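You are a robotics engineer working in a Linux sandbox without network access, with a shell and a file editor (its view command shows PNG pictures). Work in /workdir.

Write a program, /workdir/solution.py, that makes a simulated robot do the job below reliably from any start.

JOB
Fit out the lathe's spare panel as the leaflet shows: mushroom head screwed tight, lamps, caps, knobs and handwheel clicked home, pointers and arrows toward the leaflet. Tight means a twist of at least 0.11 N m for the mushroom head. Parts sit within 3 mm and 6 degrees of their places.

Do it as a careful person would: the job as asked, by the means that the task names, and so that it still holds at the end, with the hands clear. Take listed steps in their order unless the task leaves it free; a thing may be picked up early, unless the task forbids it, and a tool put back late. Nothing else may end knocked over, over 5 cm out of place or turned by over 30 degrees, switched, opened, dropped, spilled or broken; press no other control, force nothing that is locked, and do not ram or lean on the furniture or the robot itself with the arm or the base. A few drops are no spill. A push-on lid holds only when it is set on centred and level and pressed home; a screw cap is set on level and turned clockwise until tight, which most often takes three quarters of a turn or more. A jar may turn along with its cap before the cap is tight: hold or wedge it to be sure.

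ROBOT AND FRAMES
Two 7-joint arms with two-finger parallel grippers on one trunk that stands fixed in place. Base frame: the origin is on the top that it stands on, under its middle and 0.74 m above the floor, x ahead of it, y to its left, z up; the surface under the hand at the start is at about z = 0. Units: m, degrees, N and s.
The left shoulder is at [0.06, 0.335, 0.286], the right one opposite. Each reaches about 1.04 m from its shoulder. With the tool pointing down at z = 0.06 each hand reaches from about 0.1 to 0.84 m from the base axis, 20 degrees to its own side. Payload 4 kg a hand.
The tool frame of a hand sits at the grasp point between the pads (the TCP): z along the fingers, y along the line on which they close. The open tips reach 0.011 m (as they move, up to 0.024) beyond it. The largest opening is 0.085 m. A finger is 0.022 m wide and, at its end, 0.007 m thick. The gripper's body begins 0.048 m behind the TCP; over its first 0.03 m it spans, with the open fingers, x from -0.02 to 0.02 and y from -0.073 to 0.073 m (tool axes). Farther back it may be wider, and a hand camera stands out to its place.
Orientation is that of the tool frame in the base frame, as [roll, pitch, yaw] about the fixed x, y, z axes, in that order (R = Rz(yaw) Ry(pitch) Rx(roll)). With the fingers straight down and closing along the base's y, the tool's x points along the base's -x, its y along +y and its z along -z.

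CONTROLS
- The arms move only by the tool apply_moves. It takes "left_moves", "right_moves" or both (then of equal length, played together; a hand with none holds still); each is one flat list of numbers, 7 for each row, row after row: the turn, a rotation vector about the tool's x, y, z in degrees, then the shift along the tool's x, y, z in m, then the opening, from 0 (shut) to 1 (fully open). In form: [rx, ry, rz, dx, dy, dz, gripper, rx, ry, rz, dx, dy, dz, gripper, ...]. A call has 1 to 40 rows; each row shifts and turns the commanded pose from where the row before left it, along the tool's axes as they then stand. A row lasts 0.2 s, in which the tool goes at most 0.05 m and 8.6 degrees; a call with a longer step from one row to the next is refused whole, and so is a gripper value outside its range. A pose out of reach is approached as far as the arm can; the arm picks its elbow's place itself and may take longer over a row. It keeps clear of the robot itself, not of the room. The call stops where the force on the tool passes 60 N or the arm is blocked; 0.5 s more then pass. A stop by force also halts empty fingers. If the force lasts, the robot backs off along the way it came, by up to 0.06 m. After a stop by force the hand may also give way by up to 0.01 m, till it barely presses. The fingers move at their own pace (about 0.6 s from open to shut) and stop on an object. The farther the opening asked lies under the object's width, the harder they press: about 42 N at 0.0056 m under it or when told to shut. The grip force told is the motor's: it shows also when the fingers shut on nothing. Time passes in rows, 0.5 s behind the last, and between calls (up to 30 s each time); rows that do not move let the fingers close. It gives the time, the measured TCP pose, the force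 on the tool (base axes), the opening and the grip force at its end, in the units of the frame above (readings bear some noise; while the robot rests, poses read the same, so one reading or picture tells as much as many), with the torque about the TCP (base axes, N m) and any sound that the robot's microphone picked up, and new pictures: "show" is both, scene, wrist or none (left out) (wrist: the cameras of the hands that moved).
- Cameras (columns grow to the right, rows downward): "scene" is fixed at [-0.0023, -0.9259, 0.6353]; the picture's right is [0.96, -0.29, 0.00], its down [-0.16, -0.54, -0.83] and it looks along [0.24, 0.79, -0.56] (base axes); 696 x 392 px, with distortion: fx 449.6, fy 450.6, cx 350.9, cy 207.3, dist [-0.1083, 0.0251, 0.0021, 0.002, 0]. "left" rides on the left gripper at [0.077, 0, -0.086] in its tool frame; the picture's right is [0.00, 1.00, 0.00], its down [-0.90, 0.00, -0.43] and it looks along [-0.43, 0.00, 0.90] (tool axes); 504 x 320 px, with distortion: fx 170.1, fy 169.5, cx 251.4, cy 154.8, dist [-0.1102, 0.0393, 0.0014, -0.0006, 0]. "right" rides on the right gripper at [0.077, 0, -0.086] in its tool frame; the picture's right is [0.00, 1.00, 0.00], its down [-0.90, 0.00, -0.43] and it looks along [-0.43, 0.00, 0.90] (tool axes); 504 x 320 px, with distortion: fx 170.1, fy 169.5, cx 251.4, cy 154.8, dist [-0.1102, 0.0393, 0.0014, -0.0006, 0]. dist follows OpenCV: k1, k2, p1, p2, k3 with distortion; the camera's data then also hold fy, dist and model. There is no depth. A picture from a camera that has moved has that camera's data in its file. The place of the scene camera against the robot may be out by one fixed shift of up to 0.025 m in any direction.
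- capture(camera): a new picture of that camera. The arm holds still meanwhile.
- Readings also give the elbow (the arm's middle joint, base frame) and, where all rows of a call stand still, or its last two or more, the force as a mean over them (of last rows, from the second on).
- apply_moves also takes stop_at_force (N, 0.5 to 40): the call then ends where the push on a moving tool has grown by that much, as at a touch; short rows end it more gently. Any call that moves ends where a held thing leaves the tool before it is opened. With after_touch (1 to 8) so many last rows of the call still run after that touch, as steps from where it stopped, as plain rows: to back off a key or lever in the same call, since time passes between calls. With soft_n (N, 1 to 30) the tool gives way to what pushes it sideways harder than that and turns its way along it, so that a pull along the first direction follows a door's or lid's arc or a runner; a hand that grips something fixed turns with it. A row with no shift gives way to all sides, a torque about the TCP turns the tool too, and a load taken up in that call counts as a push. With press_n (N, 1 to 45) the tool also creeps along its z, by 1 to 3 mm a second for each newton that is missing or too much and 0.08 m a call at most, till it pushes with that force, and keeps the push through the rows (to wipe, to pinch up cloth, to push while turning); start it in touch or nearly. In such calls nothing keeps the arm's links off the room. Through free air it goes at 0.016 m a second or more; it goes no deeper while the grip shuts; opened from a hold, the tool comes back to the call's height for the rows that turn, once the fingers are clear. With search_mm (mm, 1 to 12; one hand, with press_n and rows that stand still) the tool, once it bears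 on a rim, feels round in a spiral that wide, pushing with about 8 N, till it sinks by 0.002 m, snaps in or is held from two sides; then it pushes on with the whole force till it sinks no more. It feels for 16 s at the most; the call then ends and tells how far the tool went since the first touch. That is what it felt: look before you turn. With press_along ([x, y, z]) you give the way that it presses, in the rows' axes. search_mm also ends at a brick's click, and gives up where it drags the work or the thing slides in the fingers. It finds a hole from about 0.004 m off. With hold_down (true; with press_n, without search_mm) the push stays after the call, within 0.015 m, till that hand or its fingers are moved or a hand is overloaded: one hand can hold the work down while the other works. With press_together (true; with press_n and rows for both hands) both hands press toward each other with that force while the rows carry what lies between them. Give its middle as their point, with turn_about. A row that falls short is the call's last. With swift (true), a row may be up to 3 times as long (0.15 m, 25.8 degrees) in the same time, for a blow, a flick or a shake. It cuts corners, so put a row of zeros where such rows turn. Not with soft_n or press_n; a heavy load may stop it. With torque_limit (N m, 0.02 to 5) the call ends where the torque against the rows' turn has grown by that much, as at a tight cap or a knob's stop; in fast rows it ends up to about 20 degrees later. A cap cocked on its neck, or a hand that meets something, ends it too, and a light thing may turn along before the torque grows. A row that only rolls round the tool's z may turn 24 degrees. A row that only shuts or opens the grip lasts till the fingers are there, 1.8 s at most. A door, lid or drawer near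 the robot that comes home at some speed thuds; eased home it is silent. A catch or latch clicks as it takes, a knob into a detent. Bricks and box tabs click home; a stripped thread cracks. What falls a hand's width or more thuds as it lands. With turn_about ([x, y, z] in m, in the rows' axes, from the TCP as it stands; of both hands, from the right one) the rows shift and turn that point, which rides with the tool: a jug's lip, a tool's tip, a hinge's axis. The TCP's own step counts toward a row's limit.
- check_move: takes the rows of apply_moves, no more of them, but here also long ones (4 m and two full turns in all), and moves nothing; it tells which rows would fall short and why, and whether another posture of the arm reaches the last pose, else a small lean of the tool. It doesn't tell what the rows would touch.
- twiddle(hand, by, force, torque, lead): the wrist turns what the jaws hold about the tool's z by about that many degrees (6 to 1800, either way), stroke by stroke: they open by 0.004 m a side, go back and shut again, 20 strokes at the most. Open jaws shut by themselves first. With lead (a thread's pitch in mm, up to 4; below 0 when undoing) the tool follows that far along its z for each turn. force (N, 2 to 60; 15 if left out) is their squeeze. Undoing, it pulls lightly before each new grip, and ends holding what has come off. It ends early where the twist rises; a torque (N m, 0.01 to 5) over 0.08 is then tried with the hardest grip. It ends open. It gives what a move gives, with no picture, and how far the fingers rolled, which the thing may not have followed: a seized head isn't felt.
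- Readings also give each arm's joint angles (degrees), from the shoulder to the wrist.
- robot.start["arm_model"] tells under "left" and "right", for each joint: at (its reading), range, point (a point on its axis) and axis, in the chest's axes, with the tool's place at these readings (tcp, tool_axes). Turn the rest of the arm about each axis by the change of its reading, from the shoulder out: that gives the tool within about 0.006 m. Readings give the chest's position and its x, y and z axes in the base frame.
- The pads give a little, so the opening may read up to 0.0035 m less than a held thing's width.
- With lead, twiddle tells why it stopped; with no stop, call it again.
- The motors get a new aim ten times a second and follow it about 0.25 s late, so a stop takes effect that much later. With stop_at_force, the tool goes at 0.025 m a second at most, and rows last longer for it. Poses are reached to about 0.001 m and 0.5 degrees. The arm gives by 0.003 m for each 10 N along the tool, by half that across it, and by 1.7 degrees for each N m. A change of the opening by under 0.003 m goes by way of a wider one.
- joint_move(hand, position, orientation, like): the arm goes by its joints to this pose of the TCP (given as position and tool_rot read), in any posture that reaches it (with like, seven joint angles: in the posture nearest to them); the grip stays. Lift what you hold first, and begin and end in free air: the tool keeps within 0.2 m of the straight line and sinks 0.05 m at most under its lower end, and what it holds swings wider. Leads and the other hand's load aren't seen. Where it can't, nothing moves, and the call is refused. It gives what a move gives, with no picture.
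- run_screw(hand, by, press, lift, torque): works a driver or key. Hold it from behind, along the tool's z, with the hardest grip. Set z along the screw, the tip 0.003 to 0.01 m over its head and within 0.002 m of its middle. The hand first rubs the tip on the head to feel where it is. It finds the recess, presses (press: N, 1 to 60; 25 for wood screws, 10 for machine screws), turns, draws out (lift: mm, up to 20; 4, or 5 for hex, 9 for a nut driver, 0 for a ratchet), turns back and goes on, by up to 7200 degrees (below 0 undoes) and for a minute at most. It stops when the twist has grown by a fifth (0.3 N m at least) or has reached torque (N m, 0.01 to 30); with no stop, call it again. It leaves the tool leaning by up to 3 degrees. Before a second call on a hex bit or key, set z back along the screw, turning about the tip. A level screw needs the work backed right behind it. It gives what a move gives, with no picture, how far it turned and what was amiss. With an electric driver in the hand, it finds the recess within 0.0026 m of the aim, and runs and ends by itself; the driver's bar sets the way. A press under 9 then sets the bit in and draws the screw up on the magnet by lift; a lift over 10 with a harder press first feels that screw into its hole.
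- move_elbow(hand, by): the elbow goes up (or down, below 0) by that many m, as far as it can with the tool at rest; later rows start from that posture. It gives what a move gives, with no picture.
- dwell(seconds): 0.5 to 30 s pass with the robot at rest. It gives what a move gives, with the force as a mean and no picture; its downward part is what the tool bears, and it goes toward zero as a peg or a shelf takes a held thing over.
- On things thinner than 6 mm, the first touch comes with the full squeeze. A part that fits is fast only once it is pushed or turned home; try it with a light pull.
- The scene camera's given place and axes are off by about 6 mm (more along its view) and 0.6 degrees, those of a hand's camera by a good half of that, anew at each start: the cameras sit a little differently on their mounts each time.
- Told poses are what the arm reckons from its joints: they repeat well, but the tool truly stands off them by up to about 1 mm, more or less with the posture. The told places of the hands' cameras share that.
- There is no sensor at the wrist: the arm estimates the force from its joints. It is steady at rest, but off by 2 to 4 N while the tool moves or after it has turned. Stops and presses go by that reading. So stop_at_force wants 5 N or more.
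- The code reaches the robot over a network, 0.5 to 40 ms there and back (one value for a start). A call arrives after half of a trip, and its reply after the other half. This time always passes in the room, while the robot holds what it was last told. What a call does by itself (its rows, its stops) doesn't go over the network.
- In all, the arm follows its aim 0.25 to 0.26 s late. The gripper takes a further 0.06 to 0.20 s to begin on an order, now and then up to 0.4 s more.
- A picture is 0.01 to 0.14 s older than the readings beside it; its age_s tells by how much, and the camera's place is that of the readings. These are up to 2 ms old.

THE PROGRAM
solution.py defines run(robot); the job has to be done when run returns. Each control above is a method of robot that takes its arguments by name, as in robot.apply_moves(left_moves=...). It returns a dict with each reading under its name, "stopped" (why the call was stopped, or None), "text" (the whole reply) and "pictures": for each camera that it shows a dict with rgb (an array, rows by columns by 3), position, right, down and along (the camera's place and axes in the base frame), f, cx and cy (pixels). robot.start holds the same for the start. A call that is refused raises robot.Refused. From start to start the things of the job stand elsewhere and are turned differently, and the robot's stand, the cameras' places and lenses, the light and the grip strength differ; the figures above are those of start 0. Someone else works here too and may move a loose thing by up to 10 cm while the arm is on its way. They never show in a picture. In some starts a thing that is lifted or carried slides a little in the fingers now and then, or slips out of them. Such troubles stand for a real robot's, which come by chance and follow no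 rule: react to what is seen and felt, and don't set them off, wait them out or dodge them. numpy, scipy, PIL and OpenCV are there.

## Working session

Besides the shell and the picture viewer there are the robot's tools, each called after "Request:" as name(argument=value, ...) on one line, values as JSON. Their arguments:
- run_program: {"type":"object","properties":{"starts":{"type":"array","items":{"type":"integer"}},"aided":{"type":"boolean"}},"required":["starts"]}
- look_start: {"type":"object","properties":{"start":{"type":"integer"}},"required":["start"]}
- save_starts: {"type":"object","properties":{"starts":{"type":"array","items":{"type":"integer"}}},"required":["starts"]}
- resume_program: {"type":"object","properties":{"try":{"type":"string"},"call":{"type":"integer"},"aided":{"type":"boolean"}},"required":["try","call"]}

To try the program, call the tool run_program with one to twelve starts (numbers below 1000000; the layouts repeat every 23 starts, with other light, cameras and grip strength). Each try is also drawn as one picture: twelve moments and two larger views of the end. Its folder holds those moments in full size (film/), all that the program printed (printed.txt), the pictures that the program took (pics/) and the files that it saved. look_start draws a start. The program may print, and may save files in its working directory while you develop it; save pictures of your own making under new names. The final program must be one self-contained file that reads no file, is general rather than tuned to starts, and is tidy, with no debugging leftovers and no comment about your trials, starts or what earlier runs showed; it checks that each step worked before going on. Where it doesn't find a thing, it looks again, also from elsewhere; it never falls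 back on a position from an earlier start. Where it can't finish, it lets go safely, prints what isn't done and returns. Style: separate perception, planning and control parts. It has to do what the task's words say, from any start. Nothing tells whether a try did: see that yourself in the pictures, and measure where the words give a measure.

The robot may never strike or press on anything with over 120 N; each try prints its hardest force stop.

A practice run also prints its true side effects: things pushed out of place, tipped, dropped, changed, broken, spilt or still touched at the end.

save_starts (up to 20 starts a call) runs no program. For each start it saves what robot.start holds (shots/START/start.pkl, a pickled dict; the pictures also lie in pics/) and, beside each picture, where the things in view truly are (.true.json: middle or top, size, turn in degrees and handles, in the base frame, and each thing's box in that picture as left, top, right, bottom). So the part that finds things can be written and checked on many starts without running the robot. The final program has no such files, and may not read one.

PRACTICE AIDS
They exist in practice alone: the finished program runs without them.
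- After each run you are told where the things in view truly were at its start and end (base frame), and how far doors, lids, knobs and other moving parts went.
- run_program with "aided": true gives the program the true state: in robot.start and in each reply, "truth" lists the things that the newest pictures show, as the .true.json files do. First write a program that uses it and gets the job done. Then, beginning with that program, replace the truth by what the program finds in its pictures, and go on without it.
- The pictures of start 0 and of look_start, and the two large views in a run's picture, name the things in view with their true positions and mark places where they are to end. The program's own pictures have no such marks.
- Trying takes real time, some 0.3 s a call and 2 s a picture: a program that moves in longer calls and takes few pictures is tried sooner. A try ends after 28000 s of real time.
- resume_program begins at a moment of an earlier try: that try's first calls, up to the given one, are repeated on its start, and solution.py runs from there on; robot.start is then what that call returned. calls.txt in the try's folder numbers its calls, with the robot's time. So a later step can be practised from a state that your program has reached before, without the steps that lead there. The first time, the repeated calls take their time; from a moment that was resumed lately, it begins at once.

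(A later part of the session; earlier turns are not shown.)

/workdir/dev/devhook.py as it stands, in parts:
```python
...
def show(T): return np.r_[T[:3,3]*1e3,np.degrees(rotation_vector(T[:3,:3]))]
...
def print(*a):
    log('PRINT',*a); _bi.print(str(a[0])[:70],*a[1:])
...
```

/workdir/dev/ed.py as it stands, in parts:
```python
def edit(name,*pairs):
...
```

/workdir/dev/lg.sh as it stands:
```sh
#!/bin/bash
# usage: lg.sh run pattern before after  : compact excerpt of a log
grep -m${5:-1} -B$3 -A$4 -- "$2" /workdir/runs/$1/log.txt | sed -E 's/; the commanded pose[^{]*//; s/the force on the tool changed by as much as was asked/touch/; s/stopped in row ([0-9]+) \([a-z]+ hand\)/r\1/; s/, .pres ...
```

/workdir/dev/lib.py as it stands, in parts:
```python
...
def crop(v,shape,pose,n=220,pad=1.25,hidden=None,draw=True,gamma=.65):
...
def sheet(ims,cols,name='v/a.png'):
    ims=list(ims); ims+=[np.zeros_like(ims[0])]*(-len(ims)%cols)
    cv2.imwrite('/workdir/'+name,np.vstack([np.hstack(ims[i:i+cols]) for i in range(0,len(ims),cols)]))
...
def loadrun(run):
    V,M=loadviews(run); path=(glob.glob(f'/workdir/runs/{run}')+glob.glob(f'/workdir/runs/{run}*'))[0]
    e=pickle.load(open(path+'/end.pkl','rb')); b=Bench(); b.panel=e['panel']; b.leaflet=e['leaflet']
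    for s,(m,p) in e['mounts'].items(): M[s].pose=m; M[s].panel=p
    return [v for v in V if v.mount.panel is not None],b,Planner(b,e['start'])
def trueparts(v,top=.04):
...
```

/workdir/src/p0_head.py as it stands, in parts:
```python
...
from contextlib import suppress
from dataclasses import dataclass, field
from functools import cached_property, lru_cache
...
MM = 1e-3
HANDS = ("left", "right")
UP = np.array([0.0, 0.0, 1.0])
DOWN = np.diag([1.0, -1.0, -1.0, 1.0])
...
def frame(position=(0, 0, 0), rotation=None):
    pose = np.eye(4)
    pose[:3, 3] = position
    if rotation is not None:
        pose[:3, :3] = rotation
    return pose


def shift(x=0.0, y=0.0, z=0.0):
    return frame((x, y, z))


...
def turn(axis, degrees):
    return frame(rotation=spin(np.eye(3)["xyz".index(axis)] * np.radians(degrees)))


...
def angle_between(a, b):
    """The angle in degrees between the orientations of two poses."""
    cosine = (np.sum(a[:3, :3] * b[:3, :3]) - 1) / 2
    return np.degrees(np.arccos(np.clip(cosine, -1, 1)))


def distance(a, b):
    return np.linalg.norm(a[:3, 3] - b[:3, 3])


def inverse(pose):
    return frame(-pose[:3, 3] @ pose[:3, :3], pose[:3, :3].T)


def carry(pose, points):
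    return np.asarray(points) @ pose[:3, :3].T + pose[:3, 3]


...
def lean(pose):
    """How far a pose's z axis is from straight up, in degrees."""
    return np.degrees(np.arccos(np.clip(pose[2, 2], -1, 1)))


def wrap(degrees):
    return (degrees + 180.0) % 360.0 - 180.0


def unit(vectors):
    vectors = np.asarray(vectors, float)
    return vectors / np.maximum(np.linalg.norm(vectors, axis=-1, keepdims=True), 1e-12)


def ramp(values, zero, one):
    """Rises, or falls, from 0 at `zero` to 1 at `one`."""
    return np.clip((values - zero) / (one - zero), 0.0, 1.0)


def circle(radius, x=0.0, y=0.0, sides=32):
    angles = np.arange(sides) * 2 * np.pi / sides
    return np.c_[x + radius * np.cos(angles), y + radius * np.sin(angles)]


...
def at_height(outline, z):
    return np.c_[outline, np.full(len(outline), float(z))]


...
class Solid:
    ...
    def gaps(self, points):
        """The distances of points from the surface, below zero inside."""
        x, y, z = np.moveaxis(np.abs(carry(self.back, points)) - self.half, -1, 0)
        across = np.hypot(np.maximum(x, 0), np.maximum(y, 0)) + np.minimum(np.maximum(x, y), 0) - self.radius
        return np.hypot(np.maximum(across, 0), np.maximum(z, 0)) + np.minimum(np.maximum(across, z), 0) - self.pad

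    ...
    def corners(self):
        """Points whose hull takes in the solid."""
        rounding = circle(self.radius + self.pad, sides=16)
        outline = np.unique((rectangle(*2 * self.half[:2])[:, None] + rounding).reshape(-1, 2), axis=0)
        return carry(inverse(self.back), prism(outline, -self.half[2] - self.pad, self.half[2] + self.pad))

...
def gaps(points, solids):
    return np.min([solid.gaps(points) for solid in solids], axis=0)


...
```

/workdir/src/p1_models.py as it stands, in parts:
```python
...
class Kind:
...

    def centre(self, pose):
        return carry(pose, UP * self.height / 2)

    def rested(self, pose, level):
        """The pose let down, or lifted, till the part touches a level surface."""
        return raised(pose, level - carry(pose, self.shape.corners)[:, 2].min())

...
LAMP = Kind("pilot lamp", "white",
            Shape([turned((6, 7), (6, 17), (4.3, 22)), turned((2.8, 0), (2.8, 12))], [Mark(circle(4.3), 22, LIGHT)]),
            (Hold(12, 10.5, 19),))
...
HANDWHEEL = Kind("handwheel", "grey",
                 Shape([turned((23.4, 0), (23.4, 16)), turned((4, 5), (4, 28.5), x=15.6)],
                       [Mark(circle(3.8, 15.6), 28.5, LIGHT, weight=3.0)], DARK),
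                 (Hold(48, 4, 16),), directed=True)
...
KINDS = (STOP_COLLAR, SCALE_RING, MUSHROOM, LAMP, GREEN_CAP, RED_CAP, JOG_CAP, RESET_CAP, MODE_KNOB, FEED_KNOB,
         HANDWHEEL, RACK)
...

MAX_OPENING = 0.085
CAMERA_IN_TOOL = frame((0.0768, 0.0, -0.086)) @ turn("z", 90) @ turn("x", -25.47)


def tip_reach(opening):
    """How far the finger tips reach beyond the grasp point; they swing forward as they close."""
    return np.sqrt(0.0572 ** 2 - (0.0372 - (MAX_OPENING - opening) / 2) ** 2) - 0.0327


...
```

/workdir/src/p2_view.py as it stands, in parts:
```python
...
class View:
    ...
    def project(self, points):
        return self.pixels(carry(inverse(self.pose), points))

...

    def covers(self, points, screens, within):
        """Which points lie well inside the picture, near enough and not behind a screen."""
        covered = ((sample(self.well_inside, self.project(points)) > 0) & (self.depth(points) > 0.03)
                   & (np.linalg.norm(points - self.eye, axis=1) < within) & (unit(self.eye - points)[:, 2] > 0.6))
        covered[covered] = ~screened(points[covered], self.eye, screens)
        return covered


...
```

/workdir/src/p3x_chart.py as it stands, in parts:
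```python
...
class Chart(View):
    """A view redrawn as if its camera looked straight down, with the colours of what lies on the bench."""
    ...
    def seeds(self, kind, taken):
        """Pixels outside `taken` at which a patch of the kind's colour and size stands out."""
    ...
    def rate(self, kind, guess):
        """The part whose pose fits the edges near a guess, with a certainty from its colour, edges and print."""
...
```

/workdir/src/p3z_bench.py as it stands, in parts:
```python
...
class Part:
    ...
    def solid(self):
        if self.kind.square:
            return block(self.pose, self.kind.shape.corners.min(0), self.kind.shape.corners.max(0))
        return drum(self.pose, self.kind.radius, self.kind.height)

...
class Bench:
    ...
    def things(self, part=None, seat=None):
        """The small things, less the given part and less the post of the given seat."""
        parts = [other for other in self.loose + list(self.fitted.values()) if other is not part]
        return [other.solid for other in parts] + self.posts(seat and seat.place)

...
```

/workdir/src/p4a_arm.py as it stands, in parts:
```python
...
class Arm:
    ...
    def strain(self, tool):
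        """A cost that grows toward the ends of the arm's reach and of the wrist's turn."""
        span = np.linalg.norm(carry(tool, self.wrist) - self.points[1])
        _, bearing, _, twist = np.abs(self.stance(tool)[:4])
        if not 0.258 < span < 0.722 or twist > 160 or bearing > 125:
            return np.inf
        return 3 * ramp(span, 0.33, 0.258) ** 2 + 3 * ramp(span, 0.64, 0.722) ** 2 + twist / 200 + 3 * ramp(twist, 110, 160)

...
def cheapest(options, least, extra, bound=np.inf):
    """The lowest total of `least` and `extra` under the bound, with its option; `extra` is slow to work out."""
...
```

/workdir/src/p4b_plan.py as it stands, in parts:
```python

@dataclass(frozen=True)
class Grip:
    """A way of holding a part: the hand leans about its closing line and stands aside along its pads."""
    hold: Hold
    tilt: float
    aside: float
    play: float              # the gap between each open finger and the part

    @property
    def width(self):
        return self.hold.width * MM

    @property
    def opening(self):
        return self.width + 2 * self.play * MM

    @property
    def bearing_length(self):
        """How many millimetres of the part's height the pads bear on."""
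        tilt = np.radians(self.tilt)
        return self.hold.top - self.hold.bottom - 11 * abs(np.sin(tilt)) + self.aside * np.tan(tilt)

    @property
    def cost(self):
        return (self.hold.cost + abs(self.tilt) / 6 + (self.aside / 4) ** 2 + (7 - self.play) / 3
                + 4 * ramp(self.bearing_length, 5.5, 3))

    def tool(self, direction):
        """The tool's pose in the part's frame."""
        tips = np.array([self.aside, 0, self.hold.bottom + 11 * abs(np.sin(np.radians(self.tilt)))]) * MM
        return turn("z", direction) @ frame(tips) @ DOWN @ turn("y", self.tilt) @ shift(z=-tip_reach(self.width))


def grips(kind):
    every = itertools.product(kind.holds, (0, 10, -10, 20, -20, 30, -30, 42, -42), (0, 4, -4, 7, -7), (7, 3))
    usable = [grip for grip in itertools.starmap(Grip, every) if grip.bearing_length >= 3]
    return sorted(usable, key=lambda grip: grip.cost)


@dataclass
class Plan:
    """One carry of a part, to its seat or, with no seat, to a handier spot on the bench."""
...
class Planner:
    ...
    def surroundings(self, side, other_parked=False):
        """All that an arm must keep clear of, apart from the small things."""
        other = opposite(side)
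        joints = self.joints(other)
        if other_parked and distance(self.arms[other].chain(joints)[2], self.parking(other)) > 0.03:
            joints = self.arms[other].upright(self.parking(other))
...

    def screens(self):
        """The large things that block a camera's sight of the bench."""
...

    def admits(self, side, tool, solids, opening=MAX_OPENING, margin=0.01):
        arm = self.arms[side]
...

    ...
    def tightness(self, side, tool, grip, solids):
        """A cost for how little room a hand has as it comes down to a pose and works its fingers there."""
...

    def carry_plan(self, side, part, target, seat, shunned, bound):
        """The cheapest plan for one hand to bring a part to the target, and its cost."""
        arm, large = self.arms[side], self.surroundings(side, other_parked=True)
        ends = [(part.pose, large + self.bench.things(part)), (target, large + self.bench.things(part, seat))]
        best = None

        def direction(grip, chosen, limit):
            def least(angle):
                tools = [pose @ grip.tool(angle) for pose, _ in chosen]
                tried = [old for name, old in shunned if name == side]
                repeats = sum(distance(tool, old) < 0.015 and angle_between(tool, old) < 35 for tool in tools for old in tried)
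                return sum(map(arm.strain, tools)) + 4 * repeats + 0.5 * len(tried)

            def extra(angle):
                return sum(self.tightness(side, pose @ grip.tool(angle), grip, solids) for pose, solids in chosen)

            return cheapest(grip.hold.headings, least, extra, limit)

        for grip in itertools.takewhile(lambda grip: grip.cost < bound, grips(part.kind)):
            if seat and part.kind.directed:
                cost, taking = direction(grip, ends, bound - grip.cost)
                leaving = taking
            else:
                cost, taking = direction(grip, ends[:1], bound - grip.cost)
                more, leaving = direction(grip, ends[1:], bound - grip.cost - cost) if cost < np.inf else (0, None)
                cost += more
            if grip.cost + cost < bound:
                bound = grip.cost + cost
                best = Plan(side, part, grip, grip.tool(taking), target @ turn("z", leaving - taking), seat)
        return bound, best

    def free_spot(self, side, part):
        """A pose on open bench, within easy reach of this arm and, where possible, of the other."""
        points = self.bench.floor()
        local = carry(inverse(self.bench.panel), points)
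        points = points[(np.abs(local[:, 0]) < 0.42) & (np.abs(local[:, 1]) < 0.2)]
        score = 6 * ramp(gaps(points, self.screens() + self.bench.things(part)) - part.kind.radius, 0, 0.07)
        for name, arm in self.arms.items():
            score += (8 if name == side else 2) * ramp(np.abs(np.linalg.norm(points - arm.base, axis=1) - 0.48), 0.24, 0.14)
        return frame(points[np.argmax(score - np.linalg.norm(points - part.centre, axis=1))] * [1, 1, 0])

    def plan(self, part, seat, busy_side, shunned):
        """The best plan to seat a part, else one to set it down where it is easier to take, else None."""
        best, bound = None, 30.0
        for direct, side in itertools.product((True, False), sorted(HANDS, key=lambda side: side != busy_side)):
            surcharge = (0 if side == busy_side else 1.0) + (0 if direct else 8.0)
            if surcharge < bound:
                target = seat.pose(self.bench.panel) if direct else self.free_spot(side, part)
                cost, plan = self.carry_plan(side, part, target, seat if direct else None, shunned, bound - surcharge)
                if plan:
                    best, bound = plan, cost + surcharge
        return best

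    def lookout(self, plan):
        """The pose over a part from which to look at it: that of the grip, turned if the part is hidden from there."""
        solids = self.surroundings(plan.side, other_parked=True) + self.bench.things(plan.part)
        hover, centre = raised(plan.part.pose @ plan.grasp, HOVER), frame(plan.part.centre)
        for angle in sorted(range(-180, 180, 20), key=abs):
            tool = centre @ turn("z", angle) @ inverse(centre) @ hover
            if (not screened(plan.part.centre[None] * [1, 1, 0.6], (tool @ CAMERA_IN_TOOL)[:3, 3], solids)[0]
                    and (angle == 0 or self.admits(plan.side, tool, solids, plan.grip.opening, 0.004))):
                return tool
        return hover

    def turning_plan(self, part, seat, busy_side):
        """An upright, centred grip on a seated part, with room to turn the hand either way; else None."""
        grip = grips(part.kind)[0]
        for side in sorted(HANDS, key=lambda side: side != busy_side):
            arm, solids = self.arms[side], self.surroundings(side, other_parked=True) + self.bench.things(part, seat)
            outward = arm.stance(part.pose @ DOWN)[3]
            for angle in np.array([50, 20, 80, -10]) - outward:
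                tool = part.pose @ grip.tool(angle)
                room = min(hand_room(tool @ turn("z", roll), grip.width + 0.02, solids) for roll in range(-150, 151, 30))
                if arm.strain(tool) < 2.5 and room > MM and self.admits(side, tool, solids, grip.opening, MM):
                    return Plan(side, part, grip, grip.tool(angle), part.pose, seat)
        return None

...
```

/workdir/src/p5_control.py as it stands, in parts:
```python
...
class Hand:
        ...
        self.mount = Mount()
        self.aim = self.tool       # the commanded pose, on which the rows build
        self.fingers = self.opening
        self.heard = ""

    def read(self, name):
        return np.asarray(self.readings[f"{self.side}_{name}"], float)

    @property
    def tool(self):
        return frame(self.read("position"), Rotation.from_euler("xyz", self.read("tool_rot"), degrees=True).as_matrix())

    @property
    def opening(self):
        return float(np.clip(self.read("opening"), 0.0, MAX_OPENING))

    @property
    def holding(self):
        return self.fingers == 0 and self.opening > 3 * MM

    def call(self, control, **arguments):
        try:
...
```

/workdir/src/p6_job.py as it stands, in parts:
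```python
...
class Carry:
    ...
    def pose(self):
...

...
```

```bash
cd /workdir && W=240 dev/lg.sh 013_start37 "PRINT handwheel" 8 20 | grep -v "^#[0-9]* [lr] n"; echo; W=240 dev/lg.sh 013_start43 "PRINT HOLD lamp" 5 25 | grep -v "^#[0-9]* [lr] n"; grep -o "'pilot lamp [^']*'" runs/013_start43/log.txt | tr '\n' ' '; python3 - <<'EOF'
from dev.lib import *
V,b,P=loadrun('013_start43')
print({tuple(t['centre']) for v in V for t in v.truth if 'lamp' in t['name'] and t['centre'][2]<.02}, show(b.panel),show(b.leaflet))
EOF
```

```text
#374 view 70 right 
 find_parts (0.5s) [] gone []
 plan (8.7s) ===== handwheel [ 24. -425. 0. 0. -0. -26.] ('right' 48 -42 0 7 'seat')
#377 view 71 right 
 find_parts (0.3s) [] gone []
PRINT handwheel: the handwheel is no longer there
#380 view 72 right 
 find_parts (0.9s) ['handwheel [ 26. -427. 14.] h-22 l0 c1.61 d0.32'] gone []
 plan (6.7s) ===== handwheel [ 26. -427. 0. -0. -0. -22.] ('right' 48 -42 -4 7 'seat')
#383 894.5 joint r n0 {'position': [0.009 -0.622 0.194] 'orientation': [178.673 -0.308 169.716] 'like': [-71.75 8.503 32.0 121.923 -5.197 52.272 -83.566]} [ 9.2 -621.5 193. ] [178.6 -0.3 169.8] F [1.4 -6.0 -1.0] Mz -0.19 w 62.4 [-70 9 34 12
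#384 896.6 joint r n0 {'position': [0.01 -0.63 0.2] 'orientation': [-180.0 0.0 169.7] 'like': [-99.8 7.705 0.0 120.247 0.005 52.043 -90.531]} [ 9.4 -630.3 200.1] [-180.0 -0.2 169.8] F [0.4 -5.3 -2.0] Mz -0.28 w 62.4 [-94 8 6 120 -1 52 -90] 
#387 view 73 right 
 find_parts (0.4s) [] gone []
PRINT handwheel: the handwheel is no longer there
#390 view 74 right 
 find_parts (1.1s) ['handwheel [ 25. -427. 14.] h-23 l0 c1.69 d0.32'] gone []
 plan (7.6s) ===== handwheel [ 25. -427. 0. -0. -0. -23.] ('right' 48 -42 0 7 'seat')
#393 view 75 right 
 find_parts (0.3s) [] gone []
PRINT handwheel: the handwheel is no longer there

 find_parts (0.3s) [] gone []
 plan (0.3s) ===== HOLD lamp [350. 59. 0. 0. -0. 0.] ('right' 12 0 4 7 'seat')
#226 view 44 right 
 find_parts (0.3s) [] gone []
PRINT HOLD lamp: the pilot lamp is no longer there
#229 view 45 right 
 find_parts (0.7s) ['pilot lamp [350. 59. 11.] h-0 l0 c1.74 d0.26'] gone []
 plan (0.6s) ===== HOLD lamp [350. 59. 0. 0. -0. -0.] ('right' 12 0 4 7 'seat')
#232 view 46 right 
 find_parts (0.3s) [] gone []
PRINT HOLD lamp: the pilot lamp is no longer there
#235 view 47 right 
 find_parts (0.8s) ['pilot lamp [350. 59. 11.] h0 l0 c1.79 d0.25'] gone []
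 plan (0.4s) ===== HOLD lamp [350. 59. 0. 0. -0. 0.] ('right' 12 0 4 7 'seat')
#238 view 48 right 
 find_parts (0.3s) [] gone []
PRINT HOLD lamp: the pilot lamp is no longer there
#241 view 49 right 
 find_parts (0.6s) ['pilot lamp [350. 60. 11.] h-0 l0 c1.65 d0.25'] gone []
 plan (0.4s) ===== HOLD lamp [350. 60. 0. -0. -0. -0.] ('right' 12 0 4 7 'seat')
#244 view 50 right 
 find_parts (0.3s) [] gone []
PRINT HOLD lamp: the pilot lamp is no longer there
 plan (0.5s) ===== START cap [119. 234. 0. -0. -0. -0.] ('right' 30 -10 0 7 'seat')
'pilot lamp [286. 173.  11.] h0 l0 c1.72 d0.32' 'pilot lamp [287. 173.  11.] h0 l0 c1.96 d0.28' 'pilot lamp [287. 175.  11.] h0 l0 c2.01 d0.25' 'pilot lamp [350.  59.  11.] h0 l0 c1.91 d0.20' 'pilot lamp [286. 174.  11.] h0 l0 c2.04 d0.17' 'pilot lamp [287. 174.  11.] h0 l0 c1.40 d0.18' 'pilot lamp [350.  59.  11.] h-0 l0 c1.74 d0.26' 'pilot lamp [350.  59.  11.] h0 l0 c1.79 d0.25' 'pilot lamp [350.  60.  11.] h-0 l0 c1.65 d0.25' 'pilot lamp [350.  60.  11.] h-0 l0 c1.75 d0.20' {(0.286, 0.174, 0.011), (0.349, 0.06, 0.011), (0.286, 0.175, 0.011)} [294.94 -99.98  44.94  -0.    -0.   -90.16] [534.6  -84.54  -0.     0.     0.   -77.75]
```

```bash
cd /workdir && cat > dev/t14.py <<'EOF'
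from dev.lib import *
ims=[]
for run,idx,kind in (('013_start37',(71,73),HANDWHEEL),('013_start43',(44,46,48),LAMP)):
    V,b,P=loadrun(run)
    for v in V:
        if v.index in idx:
            p=[p for w in V[::-1] for p in trueparts(w) if p.kind is kind][0]
            c=Chart(v,b,P.screens()); r=c.rate(kind,p.pose); print(v.index,v.eye-p.centre,round(r.certainty,2),np.round(r.info,2),c.seeds(kind,np.zeros_like(c.clear))-c.project(p.centre).round())
            ims.append(crop(v,kind.shape,p.pose,n=200,pad=2.5,draw=False))
            ims.append(crop(c,kind.shape,p.pose,n=200,pad=2.5))
            c.rgb=np.float32(np.dstack([c.colours[kind.colour]*255]*2+[c.clear*120])); ims.append(crop(c,kind.shape,p.pose,n=200,pad=2.5,gamma=1))
sheet(ims,6)
EOF
python3 -m dev.t14 | tr -s ' ' | tr -d '\n' | sed 's/\]\]/]]\n/g'
```

```text
71 [-0.13 0.01 0.08] -0.3 [0. 0.68 0.35 0. ] []73 [-0.13 -0. 0.08] -0.3 [0. 0.65 0.35 0. ] []44 [-0. 0.08 0.17] 1.0 [0.51 0.51 0.54 0.6 ] [[ 0. 0.] [-102. -154.] [ 40. 10.] [ 52. 30.] [ 20. 4.] [ -22. 2.] [ 62. -64.] [ -76. 2.]]
46 [-0. 0.08 0.17] 0.89 [0.49 0.51 0.53 0.56] [[ 1. 1.] [ 51. 33.] [ 41. 5.] [ -77. 3.] [ -41. 1.] [ -21. 3.] [-101. -153.] [ 57. 65.]]
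48 [-0. 0.08 0.17] 1.0 [0.47 0.59 0.54 0.59] [[ -1. 1.] [ 51. 33.] [ 59. -61.] [ -77. 3.] [ -21. 3.] [-135. 5.] [-113. 5.] [ 53. 63.]]
```

View /workdir/v/a.png

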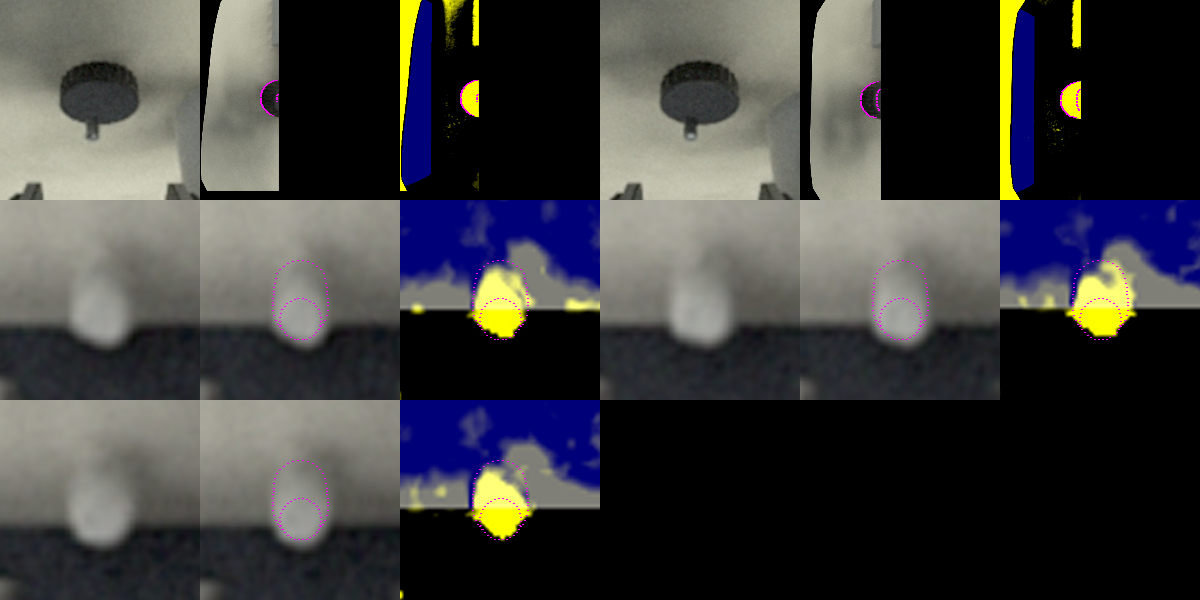

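```bash
cd /workdir && cp -r src src_013 && python3 - <<'EOF'
from dev.ed import edit
edit('p4b',
('@dataclass(frozen=True)\nclass Grip:','@dataclass\nclass Plan:','''@dataclass(frozen=True)
class Grip:
    """A way of holding a part, with the hand leaning about its closing line; lengths are in millimetres."""
    hold: Hold
    tilt: float
    tips: tuple              # the middle of the finger tips in the part's frame
    play: float              # the gap between each open finger and the part
    effort: float
    rest: float = 0.0        # the lean with which the part is set down

    @property
    def width(self):
        return self.hold.width * MM

    @property
    def opening(self):
        return self.width + 2 * self.play * MM

    @cached_property
    def bearing_length(self):
        """How much of the part's height the pads bear on."""
        band = np.outer(np.arange(self.hold.bottom + 0.05, self.hold.top, 0.1), UP)
        across, _, ahead = carry(inverse(frame(self.tips) @ DOWN @ turn("y", self.tilt)), band).T
        return 0.1 * np.count_nonzero((np.abs(across) < PAD_HALF_WIDTH) & (ahead < 0))

    @cached_property
    def cost(self):
        return self.hold.cost + self.effort + (7 - self.play) / 3 + 4 * ramp(self.bearing_length, 5.5, 3)

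    def tool(self, direction):
        """The tool's pose in the part's frame."""
        tips = frame(np.multiply(self.tips, MM))
        return turn("z", direction) @ tips @ DOWN @ turn("y", self.tilt) @ shift(z=-tip_reach(self.width))

    def directions(self, part):
        """The turns about a part's axis in which it can be taken, with the closing line level."""
        if not 10 < lean(part.pose) < 170:
            return self.hold.headings
        direction = np.degrees(np.arctan2(part.pose[2, 1], part.pose[2, 0])) + 180 * (self.tilt > 0)
        return [direction] if np.abs(wrap(direction - np.array(self.hold.headings))).min() < 8 else []


def upright_grips(hold):
    for tilt, aside, play in itertools.product((0, 10, -10, 20, -20, 30, -30, 42, -42), (0, 4, -4, 7, -7), (7, 3)):
        tips = (aside, 0, hold.bottom + PAD_HALF_WIDTH * abs(np.sin(np.radians(tilt))))
        yield Grip(hold, tilt, tips, play, abs(tilt) / 6 + (aside / 4) ** 2)


def righting_grips(hold, kind, fallen):
    """Grips to stand a part up from a lean of `fallen` degrees, to turn it on its side, or just to move it."""
    rests = {fallen: 12.0, 0: 0.0} | ({90: 6.0} if fallen > 125 else {}) | ({30: 3.0} if kind.squat and fallen > 60 else {})
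    for (rest, effort), skew, sense in itertools.product(rests.items(), (0, 8, -8, 16, -16, 30, -30), (1, -1)):
        tilt, steepest = sense * ((fallen + rest) / 2 + skew), (fallen - rest) / 2 + abs(skew)
        across, _, ahead = (DOWN @ turn("y", tilt))[:3, :3].T
        tips = UP * (hold.bottom + hold.top) / 2 + 8 * ahead
        for angle in (fallen, rest) * 4:
            up = turn("y", sense * angle)[2, :3]
            floor = np.min(kind.shape.corners @ up) / MM
            tips += up * max(floor + 2 + PAD_HALF_WIDTH * abs(across @ up) - tips @ up, 0)
        for play in (7, 3) if steepest < 63 else ():
            yield Grip(hold, tilt, tuple(tips), play, effort + abs(skew) / 8, rest)


def grips(part):
    """The usable grips on a part as it stands or lies, the best first."""
    fallen = lean(part.pose)
    every = [grip for hold in part.kind.holds
             for grip in (righting_grips(hold, part.kind, fallen) if fallen > 10 else upright_grips(hold))]
    return sorted((grip for grip in every if grip.bearing_length >= 3), key=lambda grip: grip.cost)


'''),
('    def carry_plan(self','    def free_spot','''    def carry_plan(self, side, part, target, seat, shunned, bound):
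        """The cheapest plan for one hand to bring a part to the target, and its cost."""
        arm, large = self.arms[side], self.surroundings(side, other_parked=True)
        here, there = large + self.bench.things(part), large + self.bench.things(part, seat)
        tried = [tool for name, tool in shunned if name == side]
        best = None

        def direction(grip, angles, ends, limit):
            """The best of the angles; each end is a function that gives the tool for an angle, and the obstacles."""
            def least(angle):
                tools = [tool_at(angle) for tool_at, _ in ends]
                repeats = sum(distance(tool, old) < 0.015 and angle_between(tool, old) < 35 for tool in tools for old in tried)
                return sum(map(arm.strain, tools)) + 4 * repeats + 0.5 * len(tried)

            def extra(angle):
                return sum(self.tightness(side, tool_at(angle), grip, solids) for tool_at, solids in ends)

            return cheapest(angles, least, extra, limit)

        def set_down(grip, tool):
            resting = part.kind.rested(turn("y", np.sign(grip.tilt) * grip.rest), 0.0)
            return (lambda angle: target @ turn("z", angle) @ resting @ tool), there

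        for grip in itertools.takewhile(lambda grip: grip.cost < bound, grips(part)):
            start, ends = [(lambda angle: part.pose @ grip.tool(angle), here)], [set_down(grip, grip.tool(0))]
            if 40 < grip.rest < 125:
                ends.append(set_down(grip, replace(grip, tilt=np.sign(grip.tilt) * grip.rest / 2, tips=UP * 35).tool(0)))
            if seat and part.kind.directed:
                cost, taking = direction(grip, grip.directions(part), start + ends, bound - grip.cost)
                leaving = taking
            else:
                cost, taking = direction(grip, grip.directions(part), start, bound - grip.cost)
                more, leaving = direction(grip, range(0, 360, 10), ends, bound - grip.cost - cost)
                cost += more
            if grip.cost + cost < bound:
                bound, grasp = grip.cost + cost, grip.tool(taking)
                best = Plan(side, part, grip, grasp, ends[0][0](leaving) @ inverse(grasp), seat)
        return bound, best

'''),
('''        for direct, side in itertools.product((True, False), sorted(HANDS, key=lambda side: side != busy_side)):
''','''        choices = (True, False) if lean(part.pose) < 10 else (False,)
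        for direct, side in itertools.product(choices, sorted(HANDS, key=lambda side: side != busy_side)):
'''),
('best, bound = None, 30.0','best, bound = None, 40.0'),
('    def lookout(self, plan):','    def turning_plan','''    def lookout(self, part, view, busy_side, grasp, eyes):
        """A hand and a pose for a clear, close look at a part: near to the grasp, but from another side than the eyes."""
        screens = self.screens() + [solid for solid in self.bench.things(part) if solid.gaps(part.centre) > 0]
        solids = {side: self.surroundings(side, other_parked=True) + self.bench.things() for side in HANDS}
        floor, top = part.solid.low[2], part.solid.high[2]
        ring = at_height(circle(part.kind.radius + 0.006, *part.centre[:2], sides=8), floor + 2 * MM)

        def least(option):
            side, tool = option
            eye = (tool @ CAMERA_IN_TOOL)[:3, 3]
            likeness = sum(ramp(unit((eye - part.centre)[:2]) @ unit((other - part.centre)[:2]), 0, 1) for other in eyes)
            return (self.arms[side].strain(tool) + 3 * (side != busy_side) + 30 * np.linalg.norm(eye - part.centre)
                    + angle_between(tool, grasp) / 90 + 6 * likeness)

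        def extra(option):
            side, tool = option
            moved = view.moved(tool)
            backdrop = ring + (ring - moved.eye) * [1, 1, 0] * (top - floor) / (moved.eye[2] - top)
            hidden = 1 - moved.covers(np.vstack([ring, backdrop]), screens, 0.35, steep=0.66).mean()
            return 12 * hidden if hidden < 0.7 and self.admits(side, tool, solids[side], margin=0.014) else np.inf

        poses = [frame(part.centre * [1, 1, 0]) @ turn("z", bearing) @ shift(away, 0, floor + height) @ turn("z", swing)
                 @ shift(-CAMERA_IN_TOOL[0, 3]) @ DOWN
                 for bearing in range(0, 360, 20) for swing in (0, 70, -70, 130, -130)
                 for away, height in ((0.07, 0.075), (0.085, 0.11), (0.13, 0.11), (0.16, 0.16))]
        return cheapest(itertools.product(HANDS, poses), least, extra)[1]

'''),
('grip = grips(part.kind)[0]','grip = grips(part)[0]'),
)
edit('p0',('from dataclasses import dataclass, field','from dataclasses import dataclass, field, replace'))
edit('p1',('MAX_OPENING = 0.085\n','MAX_OPENING = 0.085\nPAD_HALF_WIDTH = 11\n'),
('    def centre(self, pose):','''    @property
    def squat(self):
        """Whether its foot is so wide that the part falls back on it from a fair lean."""
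        return self.shape.corners[self.shape.corners[:, 2] < MM, 0].max() > self.height / 2

    def centre(self, pose):'''))
edit('p2',('def covers(self, points, screens, within):','def covers(self, points, screens, within, steep=0.6):'),('[:, 2] > 0.6))','[:, 2] > steep))'))
EOF
python3 - <<'EOF'
from dev.lib import *
for k in KINDS[2:-1]:
    for L in sorted({round(lean(t)) for t in k.tumbles}):
        G=grips(Part(k,turn('x',L))); print(k.name,L,len(G),[(g.hold.width,round(g.tilt),round(g.rest),np.round(g.tips,1).tolist(),round(g.bearing_length,1),round(g.cost,1)) for g in G[:1]])
for g in grips(Part(LAMP,turn('x',90))):
    if g.play==7 and g.tilt>0: print(round(g.tilt),round(g.rest),np.round(g.tips,1).tolist(),round(g.bearing_length,1),round(g.cost,1))
EOF
```

```text
mushroom head 49 56 [(40, 24, 0, [3.3, 0.0, 8.7], np.float64(12.0), np.float64(0.0))]
mushroom head 90 48 [(40, 45, 0, [5.7, 0.0, 10.3], np.float64(12.0), np.float64(0.0))]
mushroom head 146 56 [(40, 118, 90, [7.1, 0.0, 19.8], np.float64(12.0), np.float64(6.0))]
mushroom head 171 48 [(40, 130, 90, [5.7, 0.0, 18.7], np.float64(12.0), np.float64(6.0))]
pilot lamp 65 56 [(12, 32, 0, [-1.0, 0.0, 10.5], np.float64(7.8), np.float64(0.0))]
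pilot lamp 90 48 [(12, 45, 0, [-3.8, 0.0, 9.8], np.float64(5.4), np.float64(0.2))]
pilot lamp 180 28 [(12, 180, 180, [0.0, 0.0, 20.0], np.float64(8.5), np.float64(12.0))]
green button cap 90 76 [(30, 45, 0, [5.0, 0.0, 13.3], np.float64(18.0), np.float64(0.0))]
green button cap 180 48 [(30, 135, 90, [5.0, 0.0, 18.8], np.float64(13.8), np.float64(6.0))]
red button cap 90 76 [(30, 45, 0, [5.0, 0.0, 13.3], np.float64(18.0), np.float64(0.0))]
red button cap 180 48 [(30, 135, 90, [5.0, 0.0, 18.8], np.float64(13.8), np.float64(6.0))]
jog key cap 91 76 [(22, 46, 0, [1.0, 0.0, 9.8], np.float64(5.2), np.float64(0.5))]
jog key cap 180 48 [(22, 119, 90, [3.7, 0.0, 3.4], np.float64(7.0), np.float64(8.0))]
reset key cap 91 76 [(22, 46, 0, [1.0, 0.0, 9.8], np.float64(5.2), np.float64(0.5))]
reset key cap 180 48 [(22, 119, 90, [3.7, 0.0, 3.4], np.float64(7.0), np.float64(8.0))]
mode knob 90 152 [(12, 45, 0, [5.7, 0.0, 14.3], np.float64(12.0), np.float64(0.0))]
mode knob 131 136 [(12, 80, 30, [2.4, 0.0, 13.9], np.float64(11.4), np.float64(3.0))]
mode knob 180 96 [(12, 135, 90, [5.7, 0.0, 15.9], np.float64(7.6), np.float64(6.0))]
feed knob 90 152 [(12, 45, 0, [5.7, 0.0, 14.3], np.float64(12.0), np.float64(0.0))]
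feed knob 131 136 [(12, 80, 30, [2.4, 0.0, 13.9], np.float64(11.4), np.float64(3.0))]
feed knob 180 96 [(12, 135, 90, [5.7, 0.0, 15.9], np.float64(7.6), np.float64(6.0))]
handwheel 90 76 [(48, 45, 0, [5.7, 0.0, 9.8], np.float64(11.9), np.float64(0.0))]
handwheel 107 60 [(48, 54, 0, [6.4, 0.0, 10.8], np.float64(12.0), np.float64(0.0))]
handwheel 147 60 [(48, 88, 30, [8.0, 0.0, 9.8], np.float64(12.0), np.float64(3.0))]
handwheel 160 48 [(48, 125, 90, [6.6, 0.0, 14.6], np.float64(12.0), np.float64(6.0))]
handwheel 180 48 [(48, 135, 90, [5.7, 0.0, 15.7], np.float64(12.0), np.float64(6.0))]
45 0 [-3.8, 0.0, 9.8] 5.4 0.2
37 0 [-4.8, 0.0, 8.6] 6.8 1.0
29 0 [-5.6, 0.0, 7.8] 8.1 2.0
53 0 [-2.6, 0.0, 10.8] 4.7 2.3
61 0 [-1.3, 0.0, 11.6] 5.0 2.8
90 90 [4.0, 0.0, 14.8] 8.5 12.0
98 90 [2.5, 0.0, 15.9] 8.5 13.0
82 90 [2.5, 0.0, 13.6] 8.5 13.0
106 90 [1.0, 0.0, 17.0] 8.5 14.0
74 90 [1.0, 0.0, 12.5] 8.5 14.0
120 90 [-1.5, 0.0, 18.8] 5.7 15.8
60 90 [-1.5, 0.0, 10.8] 5.7 15.8
```

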